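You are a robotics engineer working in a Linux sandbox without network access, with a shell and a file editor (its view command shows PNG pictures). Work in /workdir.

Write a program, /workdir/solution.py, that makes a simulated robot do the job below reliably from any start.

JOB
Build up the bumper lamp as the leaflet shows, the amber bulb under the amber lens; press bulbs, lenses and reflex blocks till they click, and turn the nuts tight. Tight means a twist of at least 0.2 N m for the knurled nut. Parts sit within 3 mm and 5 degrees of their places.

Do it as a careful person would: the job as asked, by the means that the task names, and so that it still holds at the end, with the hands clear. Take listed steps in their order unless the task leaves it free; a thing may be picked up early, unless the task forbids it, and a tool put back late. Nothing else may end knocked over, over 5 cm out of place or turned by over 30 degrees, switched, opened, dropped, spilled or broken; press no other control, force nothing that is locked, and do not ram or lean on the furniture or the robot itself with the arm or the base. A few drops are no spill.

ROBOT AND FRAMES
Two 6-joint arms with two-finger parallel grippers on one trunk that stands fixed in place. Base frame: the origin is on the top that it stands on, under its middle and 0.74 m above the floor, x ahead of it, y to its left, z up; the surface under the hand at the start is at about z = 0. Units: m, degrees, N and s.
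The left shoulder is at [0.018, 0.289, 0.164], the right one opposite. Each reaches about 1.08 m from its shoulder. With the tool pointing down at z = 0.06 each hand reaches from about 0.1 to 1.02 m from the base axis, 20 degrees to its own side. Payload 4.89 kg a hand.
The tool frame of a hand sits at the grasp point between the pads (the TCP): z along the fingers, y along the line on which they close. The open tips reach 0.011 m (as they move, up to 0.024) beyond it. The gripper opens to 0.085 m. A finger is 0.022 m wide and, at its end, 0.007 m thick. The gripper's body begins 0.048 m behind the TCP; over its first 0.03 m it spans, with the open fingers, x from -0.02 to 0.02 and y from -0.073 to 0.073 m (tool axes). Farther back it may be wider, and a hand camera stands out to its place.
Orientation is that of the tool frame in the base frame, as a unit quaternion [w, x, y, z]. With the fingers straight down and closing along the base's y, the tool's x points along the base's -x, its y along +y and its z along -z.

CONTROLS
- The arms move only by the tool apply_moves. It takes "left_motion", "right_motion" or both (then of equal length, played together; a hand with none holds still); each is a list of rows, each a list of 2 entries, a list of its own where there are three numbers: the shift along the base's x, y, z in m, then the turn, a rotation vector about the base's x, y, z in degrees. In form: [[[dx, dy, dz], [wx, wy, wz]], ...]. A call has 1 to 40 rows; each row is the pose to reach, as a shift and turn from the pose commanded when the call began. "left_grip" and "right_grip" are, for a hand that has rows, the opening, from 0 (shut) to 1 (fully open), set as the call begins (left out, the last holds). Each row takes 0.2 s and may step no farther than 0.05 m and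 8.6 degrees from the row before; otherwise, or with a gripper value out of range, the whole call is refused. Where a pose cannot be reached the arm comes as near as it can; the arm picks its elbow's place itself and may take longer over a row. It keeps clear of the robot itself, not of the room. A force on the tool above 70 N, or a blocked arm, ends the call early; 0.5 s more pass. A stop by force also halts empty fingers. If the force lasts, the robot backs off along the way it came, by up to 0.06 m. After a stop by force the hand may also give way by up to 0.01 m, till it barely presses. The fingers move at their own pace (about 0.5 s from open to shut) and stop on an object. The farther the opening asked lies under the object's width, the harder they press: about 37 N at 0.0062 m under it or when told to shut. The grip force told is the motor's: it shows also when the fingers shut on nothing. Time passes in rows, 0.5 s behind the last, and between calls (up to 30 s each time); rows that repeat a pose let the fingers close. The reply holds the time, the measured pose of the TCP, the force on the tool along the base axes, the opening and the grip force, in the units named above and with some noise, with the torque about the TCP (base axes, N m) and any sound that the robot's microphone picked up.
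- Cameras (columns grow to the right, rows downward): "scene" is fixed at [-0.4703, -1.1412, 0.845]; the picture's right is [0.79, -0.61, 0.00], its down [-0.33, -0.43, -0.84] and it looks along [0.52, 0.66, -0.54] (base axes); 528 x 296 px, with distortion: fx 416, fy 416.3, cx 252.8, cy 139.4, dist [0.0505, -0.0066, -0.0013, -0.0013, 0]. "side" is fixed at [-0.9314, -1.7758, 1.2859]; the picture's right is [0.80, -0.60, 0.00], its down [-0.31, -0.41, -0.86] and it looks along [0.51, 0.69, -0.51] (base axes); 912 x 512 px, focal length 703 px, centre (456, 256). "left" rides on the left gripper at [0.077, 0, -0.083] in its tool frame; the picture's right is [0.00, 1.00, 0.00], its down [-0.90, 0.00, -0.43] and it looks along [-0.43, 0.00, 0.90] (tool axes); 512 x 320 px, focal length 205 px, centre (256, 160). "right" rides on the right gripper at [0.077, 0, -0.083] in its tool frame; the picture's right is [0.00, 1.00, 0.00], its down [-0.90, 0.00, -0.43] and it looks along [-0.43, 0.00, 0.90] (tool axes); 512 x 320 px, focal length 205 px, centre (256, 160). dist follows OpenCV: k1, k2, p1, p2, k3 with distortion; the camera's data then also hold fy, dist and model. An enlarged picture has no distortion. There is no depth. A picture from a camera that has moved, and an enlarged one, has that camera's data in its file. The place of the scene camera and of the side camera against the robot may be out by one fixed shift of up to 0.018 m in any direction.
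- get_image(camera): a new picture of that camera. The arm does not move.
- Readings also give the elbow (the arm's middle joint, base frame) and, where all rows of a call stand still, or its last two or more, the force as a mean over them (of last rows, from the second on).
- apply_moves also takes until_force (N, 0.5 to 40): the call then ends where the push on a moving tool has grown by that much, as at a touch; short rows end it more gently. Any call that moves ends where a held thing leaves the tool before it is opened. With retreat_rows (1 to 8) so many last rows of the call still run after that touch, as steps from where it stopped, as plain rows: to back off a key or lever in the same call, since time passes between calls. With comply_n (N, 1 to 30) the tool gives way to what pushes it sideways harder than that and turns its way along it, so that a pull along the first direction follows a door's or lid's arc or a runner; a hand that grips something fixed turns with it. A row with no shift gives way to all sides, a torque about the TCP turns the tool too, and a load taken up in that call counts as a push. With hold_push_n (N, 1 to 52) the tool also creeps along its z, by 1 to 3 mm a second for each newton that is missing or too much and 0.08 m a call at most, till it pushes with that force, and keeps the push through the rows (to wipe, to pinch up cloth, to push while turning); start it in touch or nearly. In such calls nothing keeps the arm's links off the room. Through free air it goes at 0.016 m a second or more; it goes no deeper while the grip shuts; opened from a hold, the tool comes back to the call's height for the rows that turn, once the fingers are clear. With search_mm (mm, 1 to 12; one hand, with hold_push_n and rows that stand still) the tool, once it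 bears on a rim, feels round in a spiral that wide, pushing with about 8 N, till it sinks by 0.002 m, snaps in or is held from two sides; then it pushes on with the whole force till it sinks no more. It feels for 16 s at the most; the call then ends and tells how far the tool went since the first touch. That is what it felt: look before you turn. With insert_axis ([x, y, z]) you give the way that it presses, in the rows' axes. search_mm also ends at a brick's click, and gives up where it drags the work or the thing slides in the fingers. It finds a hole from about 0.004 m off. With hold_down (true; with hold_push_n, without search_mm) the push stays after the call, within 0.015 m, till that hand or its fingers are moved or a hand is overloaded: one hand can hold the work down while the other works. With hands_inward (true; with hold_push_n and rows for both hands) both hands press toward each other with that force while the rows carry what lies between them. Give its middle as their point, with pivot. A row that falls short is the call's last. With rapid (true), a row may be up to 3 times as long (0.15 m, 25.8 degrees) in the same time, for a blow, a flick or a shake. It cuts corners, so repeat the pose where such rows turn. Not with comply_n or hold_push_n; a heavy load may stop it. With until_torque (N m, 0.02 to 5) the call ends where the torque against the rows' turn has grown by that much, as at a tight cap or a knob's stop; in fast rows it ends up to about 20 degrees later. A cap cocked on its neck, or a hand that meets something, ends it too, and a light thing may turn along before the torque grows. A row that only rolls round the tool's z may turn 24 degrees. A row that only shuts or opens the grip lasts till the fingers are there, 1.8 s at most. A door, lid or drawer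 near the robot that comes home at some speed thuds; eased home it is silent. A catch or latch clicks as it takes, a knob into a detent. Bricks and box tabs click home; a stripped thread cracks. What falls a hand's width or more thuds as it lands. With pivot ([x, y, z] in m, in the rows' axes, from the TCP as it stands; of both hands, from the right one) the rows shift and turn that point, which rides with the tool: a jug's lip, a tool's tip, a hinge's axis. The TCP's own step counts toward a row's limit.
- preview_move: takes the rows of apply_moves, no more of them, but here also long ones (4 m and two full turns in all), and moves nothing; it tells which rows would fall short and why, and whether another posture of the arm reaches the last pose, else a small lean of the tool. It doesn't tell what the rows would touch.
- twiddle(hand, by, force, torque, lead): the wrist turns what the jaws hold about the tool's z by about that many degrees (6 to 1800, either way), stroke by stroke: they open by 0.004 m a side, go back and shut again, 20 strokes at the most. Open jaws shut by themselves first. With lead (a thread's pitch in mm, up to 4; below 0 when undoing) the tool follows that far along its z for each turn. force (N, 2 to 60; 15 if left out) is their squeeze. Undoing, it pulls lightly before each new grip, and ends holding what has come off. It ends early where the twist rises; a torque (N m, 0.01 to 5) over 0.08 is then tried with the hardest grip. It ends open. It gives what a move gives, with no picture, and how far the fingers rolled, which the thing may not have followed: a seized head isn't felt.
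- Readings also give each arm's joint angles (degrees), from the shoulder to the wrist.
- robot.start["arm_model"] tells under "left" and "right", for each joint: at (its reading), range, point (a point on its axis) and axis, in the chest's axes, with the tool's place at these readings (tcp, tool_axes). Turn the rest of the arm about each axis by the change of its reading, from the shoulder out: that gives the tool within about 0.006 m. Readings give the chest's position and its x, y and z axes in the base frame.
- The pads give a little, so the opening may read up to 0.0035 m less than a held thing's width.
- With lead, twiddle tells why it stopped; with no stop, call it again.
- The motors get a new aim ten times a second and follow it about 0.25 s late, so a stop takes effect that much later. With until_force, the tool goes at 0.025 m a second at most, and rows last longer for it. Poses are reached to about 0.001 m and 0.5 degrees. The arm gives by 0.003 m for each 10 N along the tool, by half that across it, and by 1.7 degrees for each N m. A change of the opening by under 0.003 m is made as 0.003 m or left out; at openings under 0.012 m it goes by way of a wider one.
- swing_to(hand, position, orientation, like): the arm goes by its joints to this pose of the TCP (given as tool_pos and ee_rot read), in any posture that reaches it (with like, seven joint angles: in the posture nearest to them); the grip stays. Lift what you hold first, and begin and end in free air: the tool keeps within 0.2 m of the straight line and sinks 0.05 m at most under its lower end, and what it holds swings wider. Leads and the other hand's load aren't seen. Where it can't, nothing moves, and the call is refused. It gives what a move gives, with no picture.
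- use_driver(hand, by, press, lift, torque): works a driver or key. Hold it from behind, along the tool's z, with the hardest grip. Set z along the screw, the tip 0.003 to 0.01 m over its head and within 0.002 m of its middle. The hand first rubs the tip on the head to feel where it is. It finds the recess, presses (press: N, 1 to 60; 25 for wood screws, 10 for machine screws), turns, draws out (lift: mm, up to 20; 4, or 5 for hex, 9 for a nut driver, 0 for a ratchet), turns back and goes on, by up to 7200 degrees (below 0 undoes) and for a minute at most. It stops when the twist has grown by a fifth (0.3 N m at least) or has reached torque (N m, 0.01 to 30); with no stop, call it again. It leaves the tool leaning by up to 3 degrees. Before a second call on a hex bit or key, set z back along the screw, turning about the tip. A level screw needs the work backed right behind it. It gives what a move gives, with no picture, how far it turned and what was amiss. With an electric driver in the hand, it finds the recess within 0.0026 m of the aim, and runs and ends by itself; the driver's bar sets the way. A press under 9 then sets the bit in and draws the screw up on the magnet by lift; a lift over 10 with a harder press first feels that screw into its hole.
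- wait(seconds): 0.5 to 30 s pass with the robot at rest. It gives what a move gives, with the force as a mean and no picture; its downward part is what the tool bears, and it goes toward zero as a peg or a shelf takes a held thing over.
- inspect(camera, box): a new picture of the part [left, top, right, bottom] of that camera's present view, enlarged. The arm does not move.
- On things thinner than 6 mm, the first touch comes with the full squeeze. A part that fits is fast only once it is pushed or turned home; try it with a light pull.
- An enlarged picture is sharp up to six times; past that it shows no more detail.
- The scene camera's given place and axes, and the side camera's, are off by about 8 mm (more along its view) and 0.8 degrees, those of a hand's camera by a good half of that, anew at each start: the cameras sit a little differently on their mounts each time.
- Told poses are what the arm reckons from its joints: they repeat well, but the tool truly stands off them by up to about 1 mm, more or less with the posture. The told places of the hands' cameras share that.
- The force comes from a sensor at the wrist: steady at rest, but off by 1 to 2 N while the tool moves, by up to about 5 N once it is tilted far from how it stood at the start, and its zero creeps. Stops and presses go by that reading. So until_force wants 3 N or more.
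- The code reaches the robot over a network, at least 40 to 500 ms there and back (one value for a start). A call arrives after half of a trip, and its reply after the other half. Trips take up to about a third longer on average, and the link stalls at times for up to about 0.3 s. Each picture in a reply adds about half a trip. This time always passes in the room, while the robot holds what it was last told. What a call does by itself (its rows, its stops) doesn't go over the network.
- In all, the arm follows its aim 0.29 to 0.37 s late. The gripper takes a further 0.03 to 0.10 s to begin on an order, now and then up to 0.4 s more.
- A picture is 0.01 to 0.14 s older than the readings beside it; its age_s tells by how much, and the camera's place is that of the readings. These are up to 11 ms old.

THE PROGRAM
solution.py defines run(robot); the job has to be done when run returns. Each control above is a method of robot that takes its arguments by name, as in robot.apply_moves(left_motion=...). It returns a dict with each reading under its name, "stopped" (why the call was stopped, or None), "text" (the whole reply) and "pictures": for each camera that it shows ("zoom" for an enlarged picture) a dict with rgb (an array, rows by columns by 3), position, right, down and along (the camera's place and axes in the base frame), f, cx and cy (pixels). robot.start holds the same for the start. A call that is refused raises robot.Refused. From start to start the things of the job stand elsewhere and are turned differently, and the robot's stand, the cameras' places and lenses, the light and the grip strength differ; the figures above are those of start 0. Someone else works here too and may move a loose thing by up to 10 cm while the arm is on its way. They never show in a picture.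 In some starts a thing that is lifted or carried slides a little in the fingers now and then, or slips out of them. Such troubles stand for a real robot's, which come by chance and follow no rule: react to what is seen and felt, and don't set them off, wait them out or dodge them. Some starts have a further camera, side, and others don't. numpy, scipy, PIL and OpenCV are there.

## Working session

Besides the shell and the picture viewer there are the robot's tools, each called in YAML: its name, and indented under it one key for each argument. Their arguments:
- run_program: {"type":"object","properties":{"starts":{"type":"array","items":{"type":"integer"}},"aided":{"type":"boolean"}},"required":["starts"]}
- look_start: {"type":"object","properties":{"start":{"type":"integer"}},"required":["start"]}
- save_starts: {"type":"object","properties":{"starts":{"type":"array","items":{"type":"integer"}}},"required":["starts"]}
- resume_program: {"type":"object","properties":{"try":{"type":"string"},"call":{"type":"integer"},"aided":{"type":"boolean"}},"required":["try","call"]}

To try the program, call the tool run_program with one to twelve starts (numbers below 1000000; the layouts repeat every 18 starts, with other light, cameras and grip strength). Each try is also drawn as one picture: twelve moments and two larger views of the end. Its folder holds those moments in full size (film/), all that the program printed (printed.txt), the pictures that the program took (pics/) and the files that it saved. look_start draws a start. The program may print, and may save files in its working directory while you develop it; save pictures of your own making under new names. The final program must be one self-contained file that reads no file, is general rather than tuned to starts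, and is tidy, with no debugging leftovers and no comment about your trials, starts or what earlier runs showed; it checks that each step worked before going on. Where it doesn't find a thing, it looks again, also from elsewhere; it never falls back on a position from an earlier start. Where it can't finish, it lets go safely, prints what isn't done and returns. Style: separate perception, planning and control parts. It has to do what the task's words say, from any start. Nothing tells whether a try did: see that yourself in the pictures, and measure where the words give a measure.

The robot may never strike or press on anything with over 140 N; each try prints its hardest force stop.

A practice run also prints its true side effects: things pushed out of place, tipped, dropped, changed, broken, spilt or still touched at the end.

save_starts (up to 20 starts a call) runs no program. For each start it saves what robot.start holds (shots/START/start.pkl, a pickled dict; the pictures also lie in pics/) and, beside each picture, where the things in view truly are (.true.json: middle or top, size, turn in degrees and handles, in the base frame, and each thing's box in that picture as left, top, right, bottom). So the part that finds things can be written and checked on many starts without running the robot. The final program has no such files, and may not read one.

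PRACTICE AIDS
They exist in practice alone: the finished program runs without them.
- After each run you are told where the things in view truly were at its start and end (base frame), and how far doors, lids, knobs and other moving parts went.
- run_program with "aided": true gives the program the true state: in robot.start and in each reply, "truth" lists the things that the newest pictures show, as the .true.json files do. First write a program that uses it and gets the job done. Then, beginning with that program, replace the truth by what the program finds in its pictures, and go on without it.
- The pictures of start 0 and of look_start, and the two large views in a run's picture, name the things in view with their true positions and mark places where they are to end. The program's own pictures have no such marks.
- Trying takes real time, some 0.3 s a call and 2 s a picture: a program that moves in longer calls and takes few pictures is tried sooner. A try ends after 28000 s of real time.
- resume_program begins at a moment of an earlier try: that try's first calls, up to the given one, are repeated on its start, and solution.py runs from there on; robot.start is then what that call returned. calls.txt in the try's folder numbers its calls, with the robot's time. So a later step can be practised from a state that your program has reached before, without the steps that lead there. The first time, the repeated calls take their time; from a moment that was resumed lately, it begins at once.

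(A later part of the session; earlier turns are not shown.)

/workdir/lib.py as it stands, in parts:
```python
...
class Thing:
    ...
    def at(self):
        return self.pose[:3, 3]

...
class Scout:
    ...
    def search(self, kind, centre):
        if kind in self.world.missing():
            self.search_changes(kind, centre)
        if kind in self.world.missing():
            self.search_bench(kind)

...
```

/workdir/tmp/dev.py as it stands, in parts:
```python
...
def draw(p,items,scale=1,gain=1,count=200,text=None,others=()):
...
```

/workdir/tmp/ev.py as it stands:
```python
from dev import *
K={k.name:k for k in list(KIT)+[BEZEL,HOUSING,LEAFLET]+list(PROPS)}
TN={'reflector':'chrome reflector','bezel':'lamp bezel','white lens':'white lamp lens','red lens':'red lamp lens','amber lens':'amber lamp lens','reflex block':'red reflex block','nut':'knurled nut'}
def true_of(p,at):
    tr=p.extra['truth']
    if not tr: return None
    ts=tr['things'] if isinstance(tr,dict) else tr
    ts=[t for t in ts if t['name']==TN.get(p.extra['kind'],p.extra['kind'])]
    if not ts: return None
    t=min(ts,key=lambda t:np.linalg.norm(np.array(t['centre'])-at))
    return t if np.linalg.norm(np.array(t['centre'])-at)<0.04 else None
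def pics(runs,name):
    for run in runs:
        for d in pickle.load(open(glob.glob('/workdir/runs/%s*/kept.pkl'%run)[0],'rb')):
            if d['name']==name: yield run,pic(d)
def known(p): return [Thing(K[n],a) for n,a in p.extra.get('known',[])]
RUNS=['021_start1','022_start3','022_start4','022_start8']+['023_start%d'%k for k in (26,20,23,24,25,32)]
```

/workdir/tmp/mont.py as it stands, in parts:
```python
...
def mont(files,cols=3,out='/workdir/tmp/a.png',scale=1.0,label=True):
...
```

View /workdir/tmp/a.png

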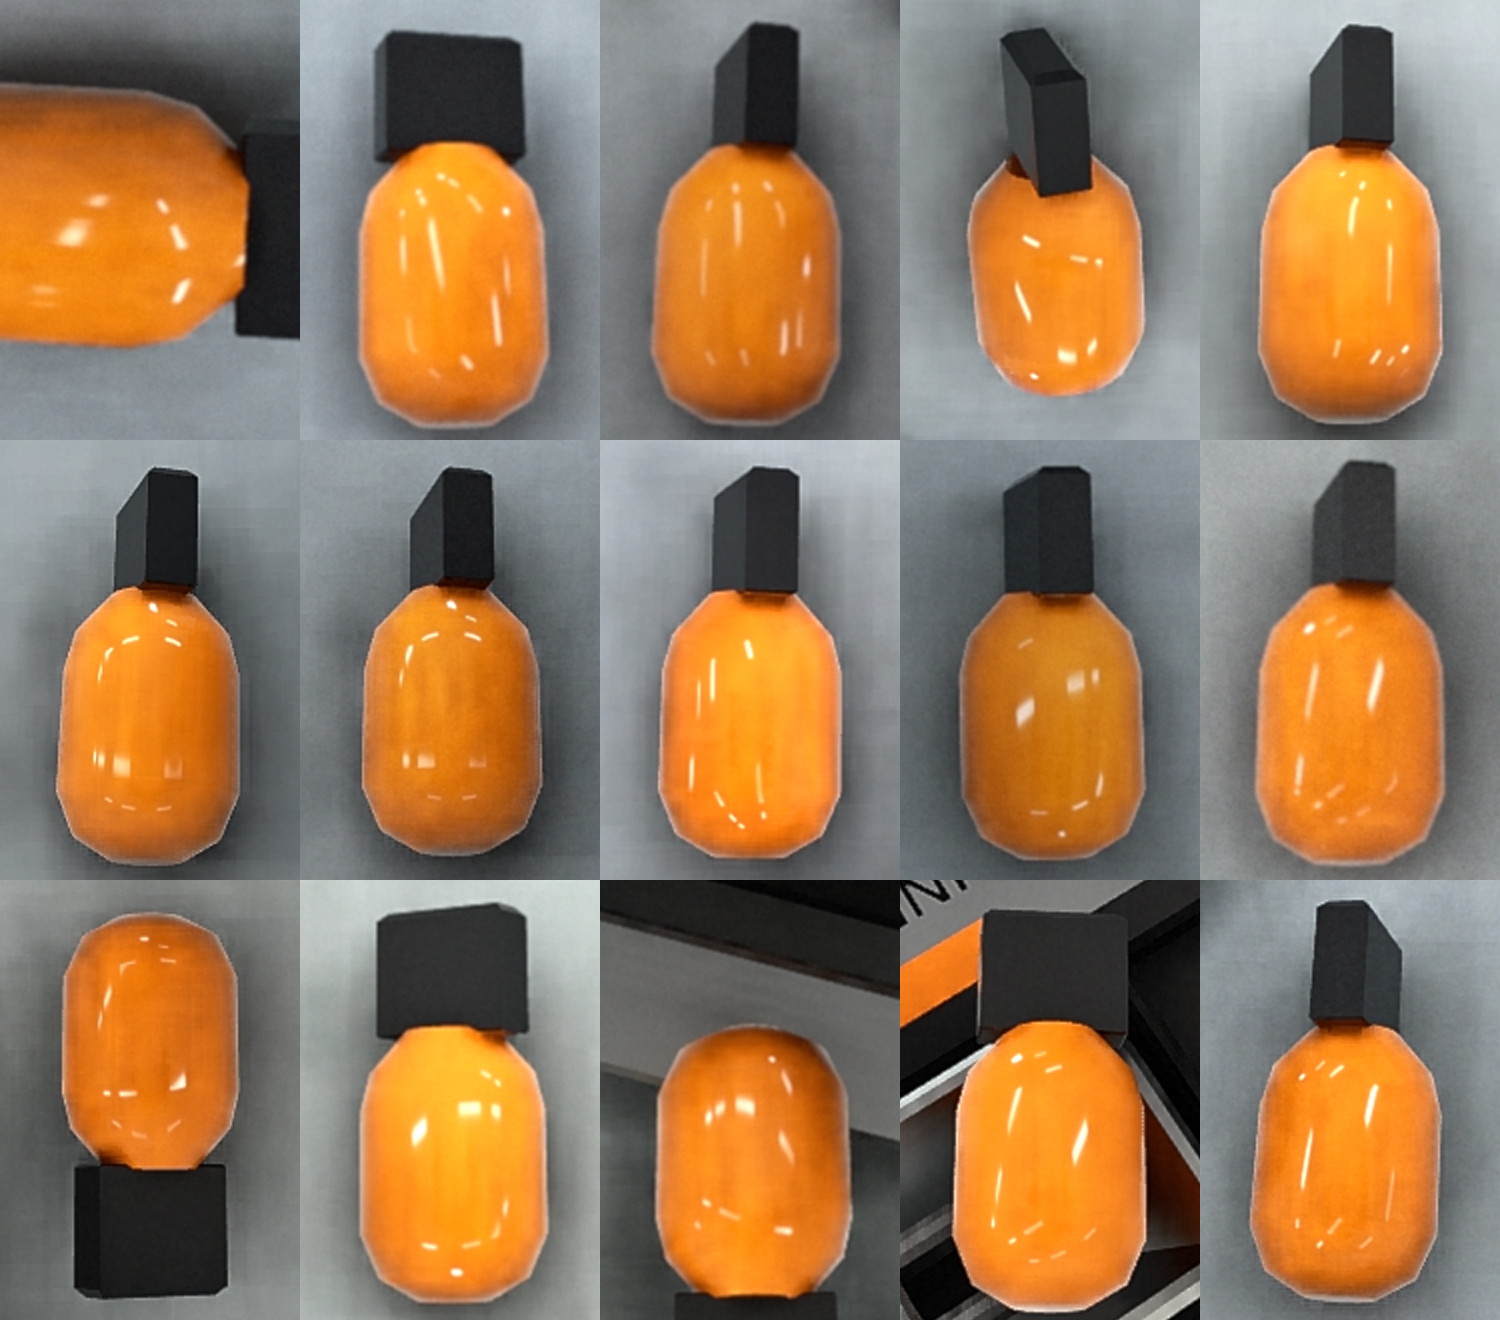

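```bash
cd /workdir; python3 - <<'E'
import glob,re,collections
for f in sorted(glob.glob('runs/02[123]*/log.txt')):
    kind=None; seq=[]
    for l in open(f):
        w=l.split()
        if w[2]=='=====': kind=' '.join(w[3:-1])
        m=re.search(r'(pushed|searched|caught) \[(\S+) (\S+) (\S+)',l)
        if m: seq.append(m.group(1)[0]+m.group(4))
        elif w[2] in('seated','TROUBLE','twiddle','leg') and seq:
            if len(seq)>1: print(f[5:16],w[1],kind,' '.join(seq),'->',' '.join(w[2:4]))
            seq=[]
E
```

```text
021_start1/ #333 clear bulb p9.4 p9.2 p6.4 p6.5 s4.5 p9.5 p9.3 s4.6 p9.2 p9.3 s2.1 -> seated 0.7481
021_start1/ #589 white lens p7.5 p7.4 p7.2 p3.2 s-1.0 -> seated 0.8359
021_start1/ #927 reflex block p4.3 p1.6 -> seated 0.8602
022_start3/ #160 clear bulb p6.2 p-0.7 -> seated 0.6875
022_start3/ #201 clear bulb p7.0 p7.0 p-0.1 -> seated 0.7361
022_start3/ #290 white lens p6.9 p3.5 p7.8 p7.6 s3.5 p3.9 p3.8 s3.5 p3.8 p4.0 s4.4 -> TROUBLE the
022_start3/ #339 white lens p3.4 p3.5 p7.0 p3.9 s4.2 p7.5 p3.7 s3.6 p4.8 p4.6 s4.1 -> TROUBLE the
022_start3/ #376 white lens p6.5 p3.4 p3.5 p3.5 s2.8 -> seated 0.8476
022_start3/ #502 reflex block p4.8 p4.6 p1.8 -> seated 0.7984
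022_start4/ #127 reflector p10.7 p-0.5 -> seated 0.8019
022_start4/ #204 clear bulb p6.7 p6.5 p6.1 p6.1 s-3.1 -> seated 0.7761
022_start4/ #245 clear bulb p7.2 p6.5 p6.7 p6.6 s-1.0 -> seated 0.7735
022_start4/ #344 white lens p3.0 p3.0 p2.9 -> seated 0.9521
022_start8/ #210 clear bulb p7.2 p0.4 -> seated 0.6989
022_start8/ #245 clear bulb p7.2 p0.5 -> seated 0.8466
023_start20 #268 white lens p6.1 p2.1 -> seated 0.8553
023_start20 #456 bezel p24.4 p12.5 p24.4 p24.5 s0.2 -> seated 0.7264
023_start23 #209 amber bulb p8.8 p8.8 p8.8 p8.9 s7.7 p9.1 p9.2 s8.4 -> leg amber
023_start23 #426 reflex block p3.0 p0.9 -> seated 0.7134
023_start24 #210 clear bulb p7.7 p7.8 p0.1 -> seated 0.7229
023_start24 #265 amber bulb p8.7 p8.7 p9.2 p9.1 s6.5 p6.8 p6.7 s5.6 p6.8 p6.9 s5.5 -> TROUBLE the
023_start24 #690 reflex block p4.9 p4.6 p2.4 -> seated 0.8136
023_start25 #111 reflector p11.7 p0.9 -> seated 0.7045
023_start25 #153 clear bulb p7.2 p6.2 p6.5 p0.1 -> seated 0.7808
023_start25 #181 clear bulb p9.4 p9.4 p0.7 -> seated 0.7996
023_start25 #360 reflex block p3.9 p3.2 p1.0 -> seated 0.7589
023_start25 #436 nut p5.9 p-0.1 -> twiddle None
023_start26 #157 clear bulb p8.1 p8.1 p5.4 p5.4 s-2.7 -> seated 0.7525
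023_start26 #224 amber bulb p6.4 p6.3 p5.5 p-0.4 -> seated 0.7145
023_start26 #261 white lens p6.4 p2.2 -> seated 0.8632
023_start32 #106 reflector p12.6 p12.4 p0.6 -> seated 0.7673
023_start32 #164 clear bulb p7.1 p7.0 p0.1 -> seated 0.8094
023_start32 #191 clear bulb p6.6 p6.5 p0.1 -> seated 0.7835
023_start32 #227 amber bulb p7.1 p7.2 p7.6 p7.6 s5.0 p5.0 p5.0 s3.2 -> seated 0.135
023_start32 #281 amber bulb p8.9 p8.9 p8.9 p9.0 s4.9 p6.2 p6.3 s5.3 p5.2 p5.4 s3.5 -> seated 0.09495
023_start32 #336 amber bulb p8.2 p8.1 p8.1 p8.0 s4.0 -> seated 0.01083
023_start32 #393 amber bulb p8.0 p8.0 p7.5 p7.4 s4.7 p9.5 p9.4 s4.8 p7.9 p7.7 s1.9 -> seated 0.02075
023_start32 #659 reflex block p3.6 p1.2 -> seated 0.7186
```

```bash
cd /workdir; for r in 023_start32 023_start25 023_start26 022_start8 022_start4 022_start3; do echo $r; awk '/===== clear bulb/,/===== amber bulb/' runs/$r/log.txt | grep -E "True [0-9]|refit|in hand|pushed|searched|seated" | cut -c6-150; done; sed -n 1,139p src/60_control.py
```

```text
023_start32
#141 leg clear bulb (right True 3.95 0.006 [16.3 4.1 22.6 160.2 20.1 -66.4] [250.7 -113.4 50.7 -0.0 -0.1 90.1])
#144 refit clear bulb 0.9339 0.9208 [-0.6 -0.5 0.2 0.0 -0.1 -0.1]
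#151 in hand 0.7623 0.5375 [-0.5 -0.6 -0.5 -1.0 -0.0 -1.1]
#154 pushed [-0.0 0.2 7.1 -0.0 0.1 -0.1] [-0.8 -1.3 -2]
#155 pushed [-0.0 0.6 7.0 -0.2 0.3 -0.1] [-0.8 -1.3 -1.6]
#157 in hand 0.8465 0.5458 [0.4 0.4 -0.6 0.5 -0.0 0.5]
#160 pushed [-0.7 0.7 0.1 -0.1 -0.2 0.2] [-0.9 -1.1 5.1]
#164 seated 0.8094 0.7542 [-0.2 -0.6 1.8 -0.9 0.9 0.2]
#169 leg clear bulb (right True 4.183 0.006 [-17.4 -4.8 19.7 -16.8 124.1 8.7] [250.6 -49.4 50.7 0.1 -0.0 -89.9])
#171 refit clear bulb 0.9451 0.9333 [-0.9 -0.7 0.1 0.4 1.3 0.4]
#178 in hand 0.7754 0.5667 [0.0 -0.3 -0.6 -0.9 -0.0 -0.6]
#181 pushed [-0.2 0.4 6.6 -0.2 0.2 -0.1] [-1.3 -1 -2.3]
#182 pushed [-0.3 0.2 6.5 0.0 0.1 0.2] [-0.6 -0.1 -2.7]
#184 in hand 0.7793 0.5667 [-0.4 0.1 0.1 1.1 -0.0 0.8]
#187 pushed [-0.3 -0.1 0.1 -0.3 -0.1 0.2] [-4.7 -0.8 3.6]
#191 seated 0.7835 0.7542 [-0.1 -0.5 1.8 -0.8 0.8 0.3]
023_start25
#128 leg clear bulb (right True 4.443 0.006 [-17.4 -4.6 19.7 -16.1 124.2 8.4] [250.2 -113.4 50.3 0.1 0.1 90.2])
#133 refit clear bulb 0.9546 0.9417 [0.5 -1.7 0.2 -0.7 0.7 -0.0]
#139 in hand 0.8545 0.5708 [-0.4 -0.4 -0.1 -0.4 -0.0 -0.2]
#142 pushed [0.4 -0.8 7.2 -0.2 0.1 -0.2] [1.6 0.9 2.3]
#143 pushed [0.3 -0.4 6.2 -0.2 0.1 -0.2] [0.8 0.3 2]
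#145 in hand 0.9376 0.5667 [-0.2 -0.1 -0.1 0.1 -0.0 0.1]
#148 pushed [0.5 -0.2 6.5 0.1 0.1 -0.1] [1.5 0.6 2]
#149 pushed [0.2 -0.3 0.1 0.2 -0.1 0.4] [2 -0.5 10.2]
#153 seated 0.7808 0.7583 [-0.6 0.1 1.6 -0.9 1.1 0.2]
#157 leg clear bulb (left True 3.98 0.006 [14.2 -4.0 25.0 -165.8 22.6 52.3] [250.1 -49.4 50.2 0.1 0.1 90.2])
#162 refit clear bulb 0.9293 0.925 [-0.3 0.3 2.3 3.2 -9.0 1.4]
#168 in hand 0.8021 0.5542 [-1.2 -0.7 -1.1 -1.1 -0.0 -1.2]
#171 pushed [-0.1 -0.3 9.4 -0.3 0.1 -0.1] [-2.6 -0.2 -1.3]
#172 pushed [-0.2 -0.2 9.4 -0.2 -0.2 -0.2] [-2.6 -0.3 -1.4]
#174 in hand 0.8057 0.5583 [-0.4 -0.2 0.7 -0.8 -0.0 -0.7]
#177 pushed [0.4 -0.2 0.7 -0.3 0.2 -0.1] [-2.6 -0.6 -0.6]
#181 seated 0.7996 0.7458 [-0.4 -0.3 1.5 -0.8 1.0 0.4]
023_start26
#134 leg clear bulb (left True 5.61 0.006 [-4.3 15.3 23.8 87.3 115.6 -31.8] [200.5 -163.0 50.2 -0.1 0.2 -90.0])
#136 refit clear bulb 0.8965 0.9167 [0.3 0.1 0.3 0.8 -0.5 0.0]
#142 in hand 0.7822 0.6792 [1.5 -1.8 -1.4 -0.7 0.0 -1.1]
#145 pushed [0.9 -0.0 8.1 0.0 0.3 0.1] [1.9 1.4 2.5]
#146 pushed [0.8 0.1 8.1 0.1 -0.1 -0.3] [1.7 1.3 2]
#148 in hand 0.8226 0.5792 [-1.6 0.6 3.8 -0.4 -0.0 -0.6]
#151 pushed [-0.5 -0.6 5.4 0.1 0.5 -0.1] [1.4 0.7 2.8]
#152 pushed [-0.5 -0.1 5.4 -0.4 0.2 0.2] [1.4 0.4 2.3]
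#153 searched [-1.3 0.1 -2.7 -0.6 0.8 0.3]
#157 seated 0.7525 0.8 [0.6 0.1 1.1 0.1 -1.5 0.5]
#164 refit clear bulb 0.9547 0.9375 [1.2 2.9 0.2 0.1 0.5 -0.1]
#167 refit clear bulb 0.9438 0.7958 [-0.1 -0.1 -0.1 0.0 0.0 -0.1]
#173 in hand 0.9095 0.75 [1.1 1.1 0.0 -0.1 -0.0 0.2]
#178 leg clear bulb (left True 3.591 0.006 [-15.4 -4.0 23.8 -17.6 139.1 6.4] [200.4 -99.0 50.2 -0.1 0.2 -90.0])
#180 refit clear bulb 0.9535 0.9083 [0.2 -0.3 0.3 0.3 0.4 0.2]
#186 in hand 0.7187 0.5333 [0.3 0.9 -0.6 0.2 -0.0 0.3]
#189 pushed [0.4 0.3 0.4 0.1 0.1 -0.1] [-1.9 3.6 7.2]
#193 seated 0.7482 0.8 [0.6 -0.2 1.6 -0.3 -1.8 0.5]
022_start8
#194 leg clear bulb (left True 7.985 0.006 [-4.0 15.3 23.8 88.5 114.9 -32.2] [198.7 -163.7 50.2 -0.1 0.2 -90.2])
#196 refit clear bulb 0.895 0.9167 [-1.9 0.2 0.6 -0.8 0.9 -0.0]
#202 in hand 0.8361 0.5667 [-1.7 -0.6 -0.4 -0.5 -0.0 -0.5]
#205 pushed [0.8 -0.2 7.2 0.3 -0.3 -0.2] [-0.3 -0.9 -0.6]
#206 pushed [0.7 -0.0 0.4 -0.0 0.2 0.3] [0.3 2.6 4.5]
#210 seated 0.6989 0.8 [0.9 -0.1 2.6 -0.2 -1.7 0.8]
#218 refit clear bulb 0.9407 0.7125 [-1.9 0.3 0.1 0.0 0.0 -0.6]
#224 in hand 0.8573 0.75 [0.5 -0.1 -1.4 0.0 0.0 -0.1]
#229 leg clear bulb (left True 3.592 0.006 [-15.3 -4.1 23.8 -18.4 139.0 6.7] [198.9 -99.7 50.3 -0.1 0.2 -90.2])
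#231 refit clear bulb 0.9512 0.9125 [0.6 0.1 0.8 0.1 0.1 0.1]
#237 in hand 0.7523 0.5417 [0.4 -1.3 -0.5 -0.2 -0.0 -0.4]
#240 pushed [0.1 0.4 7.2 -0.3 -0.1 -0.2] [-0.3 -0.8 -0.5]
#241 pushed [-0.3 -0.1 0.5 -0.1 -0.0 0.5] [0.6 -0.5 5.3]
#245 seated 0.8466 0.7958 [0.6 0.4 3.9 -0.6 0.5 -0.1]
022_start4
#181 leg clear bulb (left True 3.971 0.006 [-14.3 -3.8 25.0 -18.7 144.0 5.9] [251.6 86.2 50.6 -0.0 0.2 90.4])
#183 refit clear bulb 0.9728 0.9042 [-0.2 -0.7 0.4 0.0 0.0 -0.1]
#189 in hand 0.768 0.55 [-1.9 -0.4 3.5 0.4 0.0 0.7]
#192 pushed [0.1 0.5 6.7 0.4 0.1 -0.1] [-2.1 0.7 -0.1]
#193 pushed [0.1 0.8 6.5 0.3 0.0 -0.1] [-2 1 1.1]
#195 in hand 0.7725 0.55 [0.2 -0.1 0.3 -0.2 -0.0 -0.1]
#198 pushed [0.2 0.2 6.1 0.4 0.0 0.1] [-1.3 0.9 0.9]
#199 pushed [0.3 0.5 6.1 0.1 0.3 -0.0] [-1.6 1 1]
#200 searched [-0.4 1.5 -3.1 1.0 0.7 0.0]
#204 seated 0.7761 0.7667 [-1.1 -0.8 1.8 -0.7 0.8 0.2]
#209 refit clear bulb 0.9879 0.8708 [-0.5 -0.4 0.4 -0.3 0.2 -0.0]
#216 in hand 0.937 0.4958 [0.4 0.6 0.1 0.0 -0.0 -0.1]
#221 leg clear bulb (left True 3.435 0.006 [-14.3 -3.7 25.0 -18.4 144.0 5.8] [251.1 150.2 50.4 -0.0 0.2 90.4])
#224 refit clear bulb 0.922 0.9083 [0.2 0.2 0.6 0.2 -0.5 0.3]
#230 in hand 0.7558 0.5542 [-2.0 -0.9 2.7 -0.1 0.0 -0.1]
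#233 pushed [0.4 0.3 7.2 0.4 -0.5 -0.2] [-1.9 0.7 0.4]
#234 pushed [1.0 1.1 6.5 0.2 0.1 0.3] [-1.6 0.9 0.7]
#236 in hand 0.7788 0.5458 [0.0 0.2 -0.2 0.1 0.0 0.2]
#239 pushed [0.6 0.7 6.7 -0.1 0.2 -0.1] [-1.4 1.1 0.1]
#240 pushed [0.3 0.3 6.6 0.4 0.1 -0.1] [-1.6 0.6 0]
#241 searched [-0.0 0.2 -1.0 1.3 0.1 0.3]
#245 seated 0.7735 0.7792 [-0.3 -0.4 2.9 -1.1 1.1 -0.5]
022_start3
#142 leg clear bulb (left True 3.542 0.006 [-15.1 -4.8 23.8 -21.7 138.6 7.9] [250.1 186.5 50.4 0.1 0.1 90.3])
#146 refit clear bulb 0.9322 0.9167 [-0.3 -0.4 0.8 -1.7 3.0 -0.4]
#152 in hand 0.701 0.5792 [-0.6 0.5 3.3 0.4 -0.0 0.4]
#155 pushed [-0.0 0.1 6.2 0.3 0.2 0.0] [-2.2 -0.5 0.3]
#156 pushed [-0.1 0.4 -0.7 -0.0 -0.0 -0.0] [-2.3 -0.3 3.9]
#160 seated 0.6875 0.8083 [-0.6 -0.1 2.6 -0.1 1.8 -0.1]
#167 refit clear bulb 0.9395 0.9042 [-0.1 0.7 0.7 -1.1 -0.3 0.1]
#173 in hand 0.9627 0.5375 [0.5 -0.0 -0.2 0.4 0.0 0.2]
#178 leg clear bulb (left True 3.374 0.006 [14.2 4.1 25.0 165.6 23.3 -52.2] [249.8 250.5 50.3 -0.1 0.1 -89.7])
#181 refit clear bulb 0.94 0.9083 [0.4 -0.1 0.8 -1.0 1.0 0.4]
#187 in hand 0.7408 0.575 [-1.3 0.8 3.0 0.3 -0.0 0.3]
#190 pushed [0.3 -0.0 7.0 -0.1 -0.1 0.0] [-2.7 -0.3 1.3]
#191 pushed [0.4 -0.2 7.0 0.1 -0.1 -0.0] [-2.4 -0.6 0.3]
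#193 in hand 0.7282 0.5542 [0.1 -0.4 -0.8 -0.0 0.0 -0.2]
#196 pushed [0.4 -0.0 -0.1 0.4 -0.1 0.1] [-2.9 -0.6 7.5]
#201 seated 0.7361 0.8042 [0.8 -0.3 3.1 0.6 -2.0 0.4]


# ======================================================================================
# Control
# ======================================================================================

ROW_STRIDE, ROW_SWING, ROWS_PER_CALL = 0.045, 8.0, 40
WAITING_JOINTS = np.array([-150.0, -10, 108, 98, 90, 0])


class Arm:
    """One arm with its gripper and camera."""

    def __init__(self, robot, hand, readings):
        self.robot, self.hand, self.readings = robot, hand, readings
        self.chain = Chain(robot.start["arm_model"][hand], robot.start["chest position"])
        self.aim = self.tool
        self.grip, self.housing = self.opening, None  # the housing's pose as this arm's camera sees it
        self.trail, self.barred = [], []  # the postures that it came by, and those to which no way was found
        self.camera_fix, self.focal = np.eye(4), robot.start["pictures"][hand]["f"]
        self.side = self.chain.mirror[1]
        self.waiting_pose = self.chain.tool(WAITING_JOINTS)[0]

    def mirrored(self, x, y, z, yaw, lean):
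        """A pose given for the left arm, as this arm takes it."""
        return tool_at([x, self.side * y, z], self.side * yaw, lean)

    @property
    def tool(self):
        w, x, y, z = self.readings[self.hand + "_ee_rot"]
        return pose(Rotation.from_quat([x, y, z, w]).as_matrix(), self.readings[self.hand + "_tool_pos"])

    @property
    def joints(self):
        return np.delete(np.array(self.readings[self.hand + "_joint angles"], float), 2)

    @property
    def opening(self):
        return self.readings[self.hand + "_opening"]

    @property
    def force(self):
        return np.array(self.readings[self.hand + "_force"])

    def grips(self, width):
        return -0.004 < self.opening - width < 0.003 and self.readings[self.hand + "_finger_force"] > 5

    def read(self, reply):
        self.readings.update(reply)
        self.readings["sounds"] += str(reply.get("heard", "")) + " "
        return reply

    def rows(self, poses):
        steps = np.array([step_between(self.aim, p) for p in poses])
        for k in range(1, len(steps)):
            angle = np.linalg.norm(steps[k, 3:])
            if angle > 90 and steps[k, 3:] @ steps[k - 1, 3:] < 0:
                steps[k, 3:] *= 1 - 360 / angle
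        return [[step[:3].tolist(), step[3:].tolist()] for step in steps]

    def play(self, poses, grip=None, **options):
        """Runs one call through the poses. The aim is what the next call's rows start from."""
        if grip is not None:
            self.grip = grip
            options[self.hand + "_grip"] = float(np.clip(grip / FULL_OPENING, 0, 1))
        reply = self.read(self.robot.apply_moves(**{self.hand + "_motion": self.rows(poses)}, **options))
        if "hold_push_n" in options or "comply_n" in options:
            self.aim = self.tool
        elif reply["stopped"]:
            way = [p for a, b in zip([self.aim] + poses, poses) for p in line_of_poses(a, b, 0.0002, 0.5)]
            self.aim = min(way, key=lambda p: np.dot(gap_between(p, self.tool), [1, 0.0005]))
        else:
            self.aim = poses[-1]
        return reply

    def follow(self, poses, grip=None):
        """Moves through free air."""
        while poses:
            count = 1
            while count < min(len(poses), ROWS_PER_CALL) and gap_between(self.aim, poses[count])[1] < 160:
                count += 1
            reply = self.play(poses[:count], grip)
            poses, grip = poses[count:], None
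            if reply["stopped"]:
                raise Trouble(f"the {self.hand} arm was stopped: {reply['stopped']}")
            lag = step_between(self.aim, self.tool)
            if np.linalg.norm(lag[:3]) > 0.006 or np.linalg.norm(lag[3:]) > 3:
                self.aim = self.tool
                raise Trouble(f"the {self.hand} arm fell short by {np.linalg.norm(lag[:3]):.3f} m")
            self.aim = nudge(self.aim, 0.3 * lag)

    def go(self, target, grip=None, stride=ROW_STRIDE):
        self.follow(line_of_poses(self.aim, target, stride, ROW_SWING), grip)

    def aim_for(self, target):
        """The aim that takes the tool to the target, allowing for how it stands off its aim now."""
        return nudge(self.aim, step_between(self.tool, target))

    def feel(self, target, force, stride):
        """Moves straight to the target, but stops where the push has grown by force. Tells whether it touched."""
        poses = line_of_poses(self.aim, self.aim_for(target), stride, 2)
        return any(self.play(poses[k:k + ROWS_PER_CALL], until_force=force)["stopped"]
                   for k in range(0, len(poses), ROWS_PER_CALL))

        self.play([self.aim], opening)

    def rise(self, height, grip=None):
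        self.go(raised(self.aim, height), grip)

    def back_off(self, height):
        """Rises out of a push, under which the tool stood off its aim."""
        self.play(line_of_poses(self.aim, raised(self.aim, height), ROW_STRIDE, ROW_SWING))
        self.aim = self.tool

    def twiddle(self, **options):
        reply = self.read(self.robot.twiddle(hand=self.hand, **options))
        self.aim, self.grip = self.tool, self.opening
        return reply

    def along(self, way):
        """Tool poses, one a row, that take the arm through the listed joint angles."""
        fine = np.concatenate([np.linspace(a, b, int(np.max(np.abs(b - a)) / 0.5) + 2)[1:]
                               for a, b in zip(way, way[1:])])
        tools, ends = self.chain.tool(fine), {tuple(joints) for joints in way}
        poses, last, last_joints = [], self.aim, way[0]
        for k, tool in enumerate(tools[:-1]):
            far, angle = gap_between(last, tools[k + 1])
            if (far > ROW_STRIDE or angle > ROW_SWING or tuple(fine[k]) in ends
                    or np.max(np.abs(fine[k + 1] - last_joints)) > 10):
                poses.append(tool)
                last, last_joints = tool, fine[k]
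        return poses + [tools[-1]]

    def in_reach(self, poses):
        picked = np.unique(np.linspace(0, len(poses) - 1, ROWS_PER_CALL).round().astype(int))
        rows = self.rows(poses)
        reply = self.robot.preview_move(**{self.hand + "_motion": [rows[k] for k in picked]})
        return "fall short" not in reply["text"]
```

```bash
cd /workdir/tmp; cat > t8.py <<'E'
from ev import *
ims=[]
for run,calls in (('023_start24',(277,279,282,284,286,290,296,322,346)),):
    for name in ('spot','refit','held'):
        for _,p in pics([run],name):
            if p.extra['call'] in calls:
                p.extra.setdefault('kind','amber bulb'); at=p.extra.get('at')
                k=K[p.extra['kind']]; print(run,p.extra['call'],true_of(p,at[:3,3] if at is not None else p.extra['spot']))
                ims+=[draw(p,[] if at is None else [(k.shape,at)],gain=1.5,text='%s %d'%(name,p.extra['call']),others=known(p))]
mont(ims,3)
E
python3 t8.py
```

```text
023_start24 277 {'name': 'amber bulb', 'centre': [0.306, 0.234, 0.024], 'size': [0.02, 0.02, 0.042], 'yaw': -75.0, 'tilt': 109, 'foot_top_z': [0.007, 0.04]}
023_start24 279 {'name': 'amber bulb', 'centre': [0.306, 0.234, 0.024], 'size': [0.02, 0.02, 0.042], 'yaw': -75.0, 'tilt': 109, 'foot_top_z': [0.007, 0.04]}
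023_start24 282 {'name': 'amber bulb', 'centre': [0.306, 0.234, 0.024], 'size': [0.02, 0.02, 0.042], 'yaw': -75.0, 'tilt': 109, 'foot_top_z': [0.007, 0.04]}
023_start24 284 {'name': 'amber bulb', 'centre': [0.306, 0.234, 0.024], 'size': [0.02, 0.02, 0.042], 'yaw': -75.0, 'tilt': 109, 'foot_top_z': [0.007, 0.04]}
023_start24 286 {'name': 'amber bulb', 'centre': [0.306, 0.234, 0.024], 'size': [0.02, 0.02, 0.042], 'yaw': -75.0, 'tilt': 109, 'foot_top_z': [0.007, 0.04]}
023_start24 290 {'name': 'amber bulb', 'centre': [0.306, 0.234, 0.024], 'size': [0.02, 0.02, 0.042], 'yaw': -75.0, 'tilt': 109, 'foot_top_z': [0.007, 0.04]}
023_start24 322 {'name': 'amber bulb', 'centre': [0.242, 0.227, 0.048], 'size': [0.02, 0.02, 0.042], 'yaw': 59.0, 'tilt': 91, 'foot_top_z': [0.036, 0.06]}
023_start24 346 None
023_start24 296 {'name': 'amber bulb', 'centre': [0.257, 0.211, 0.105], 'size': [0.02, 0.02, 0.042], 'yaw': 62.0, 'tilt': 171, 'foot_top_z': [0.082, 0.127]}
```

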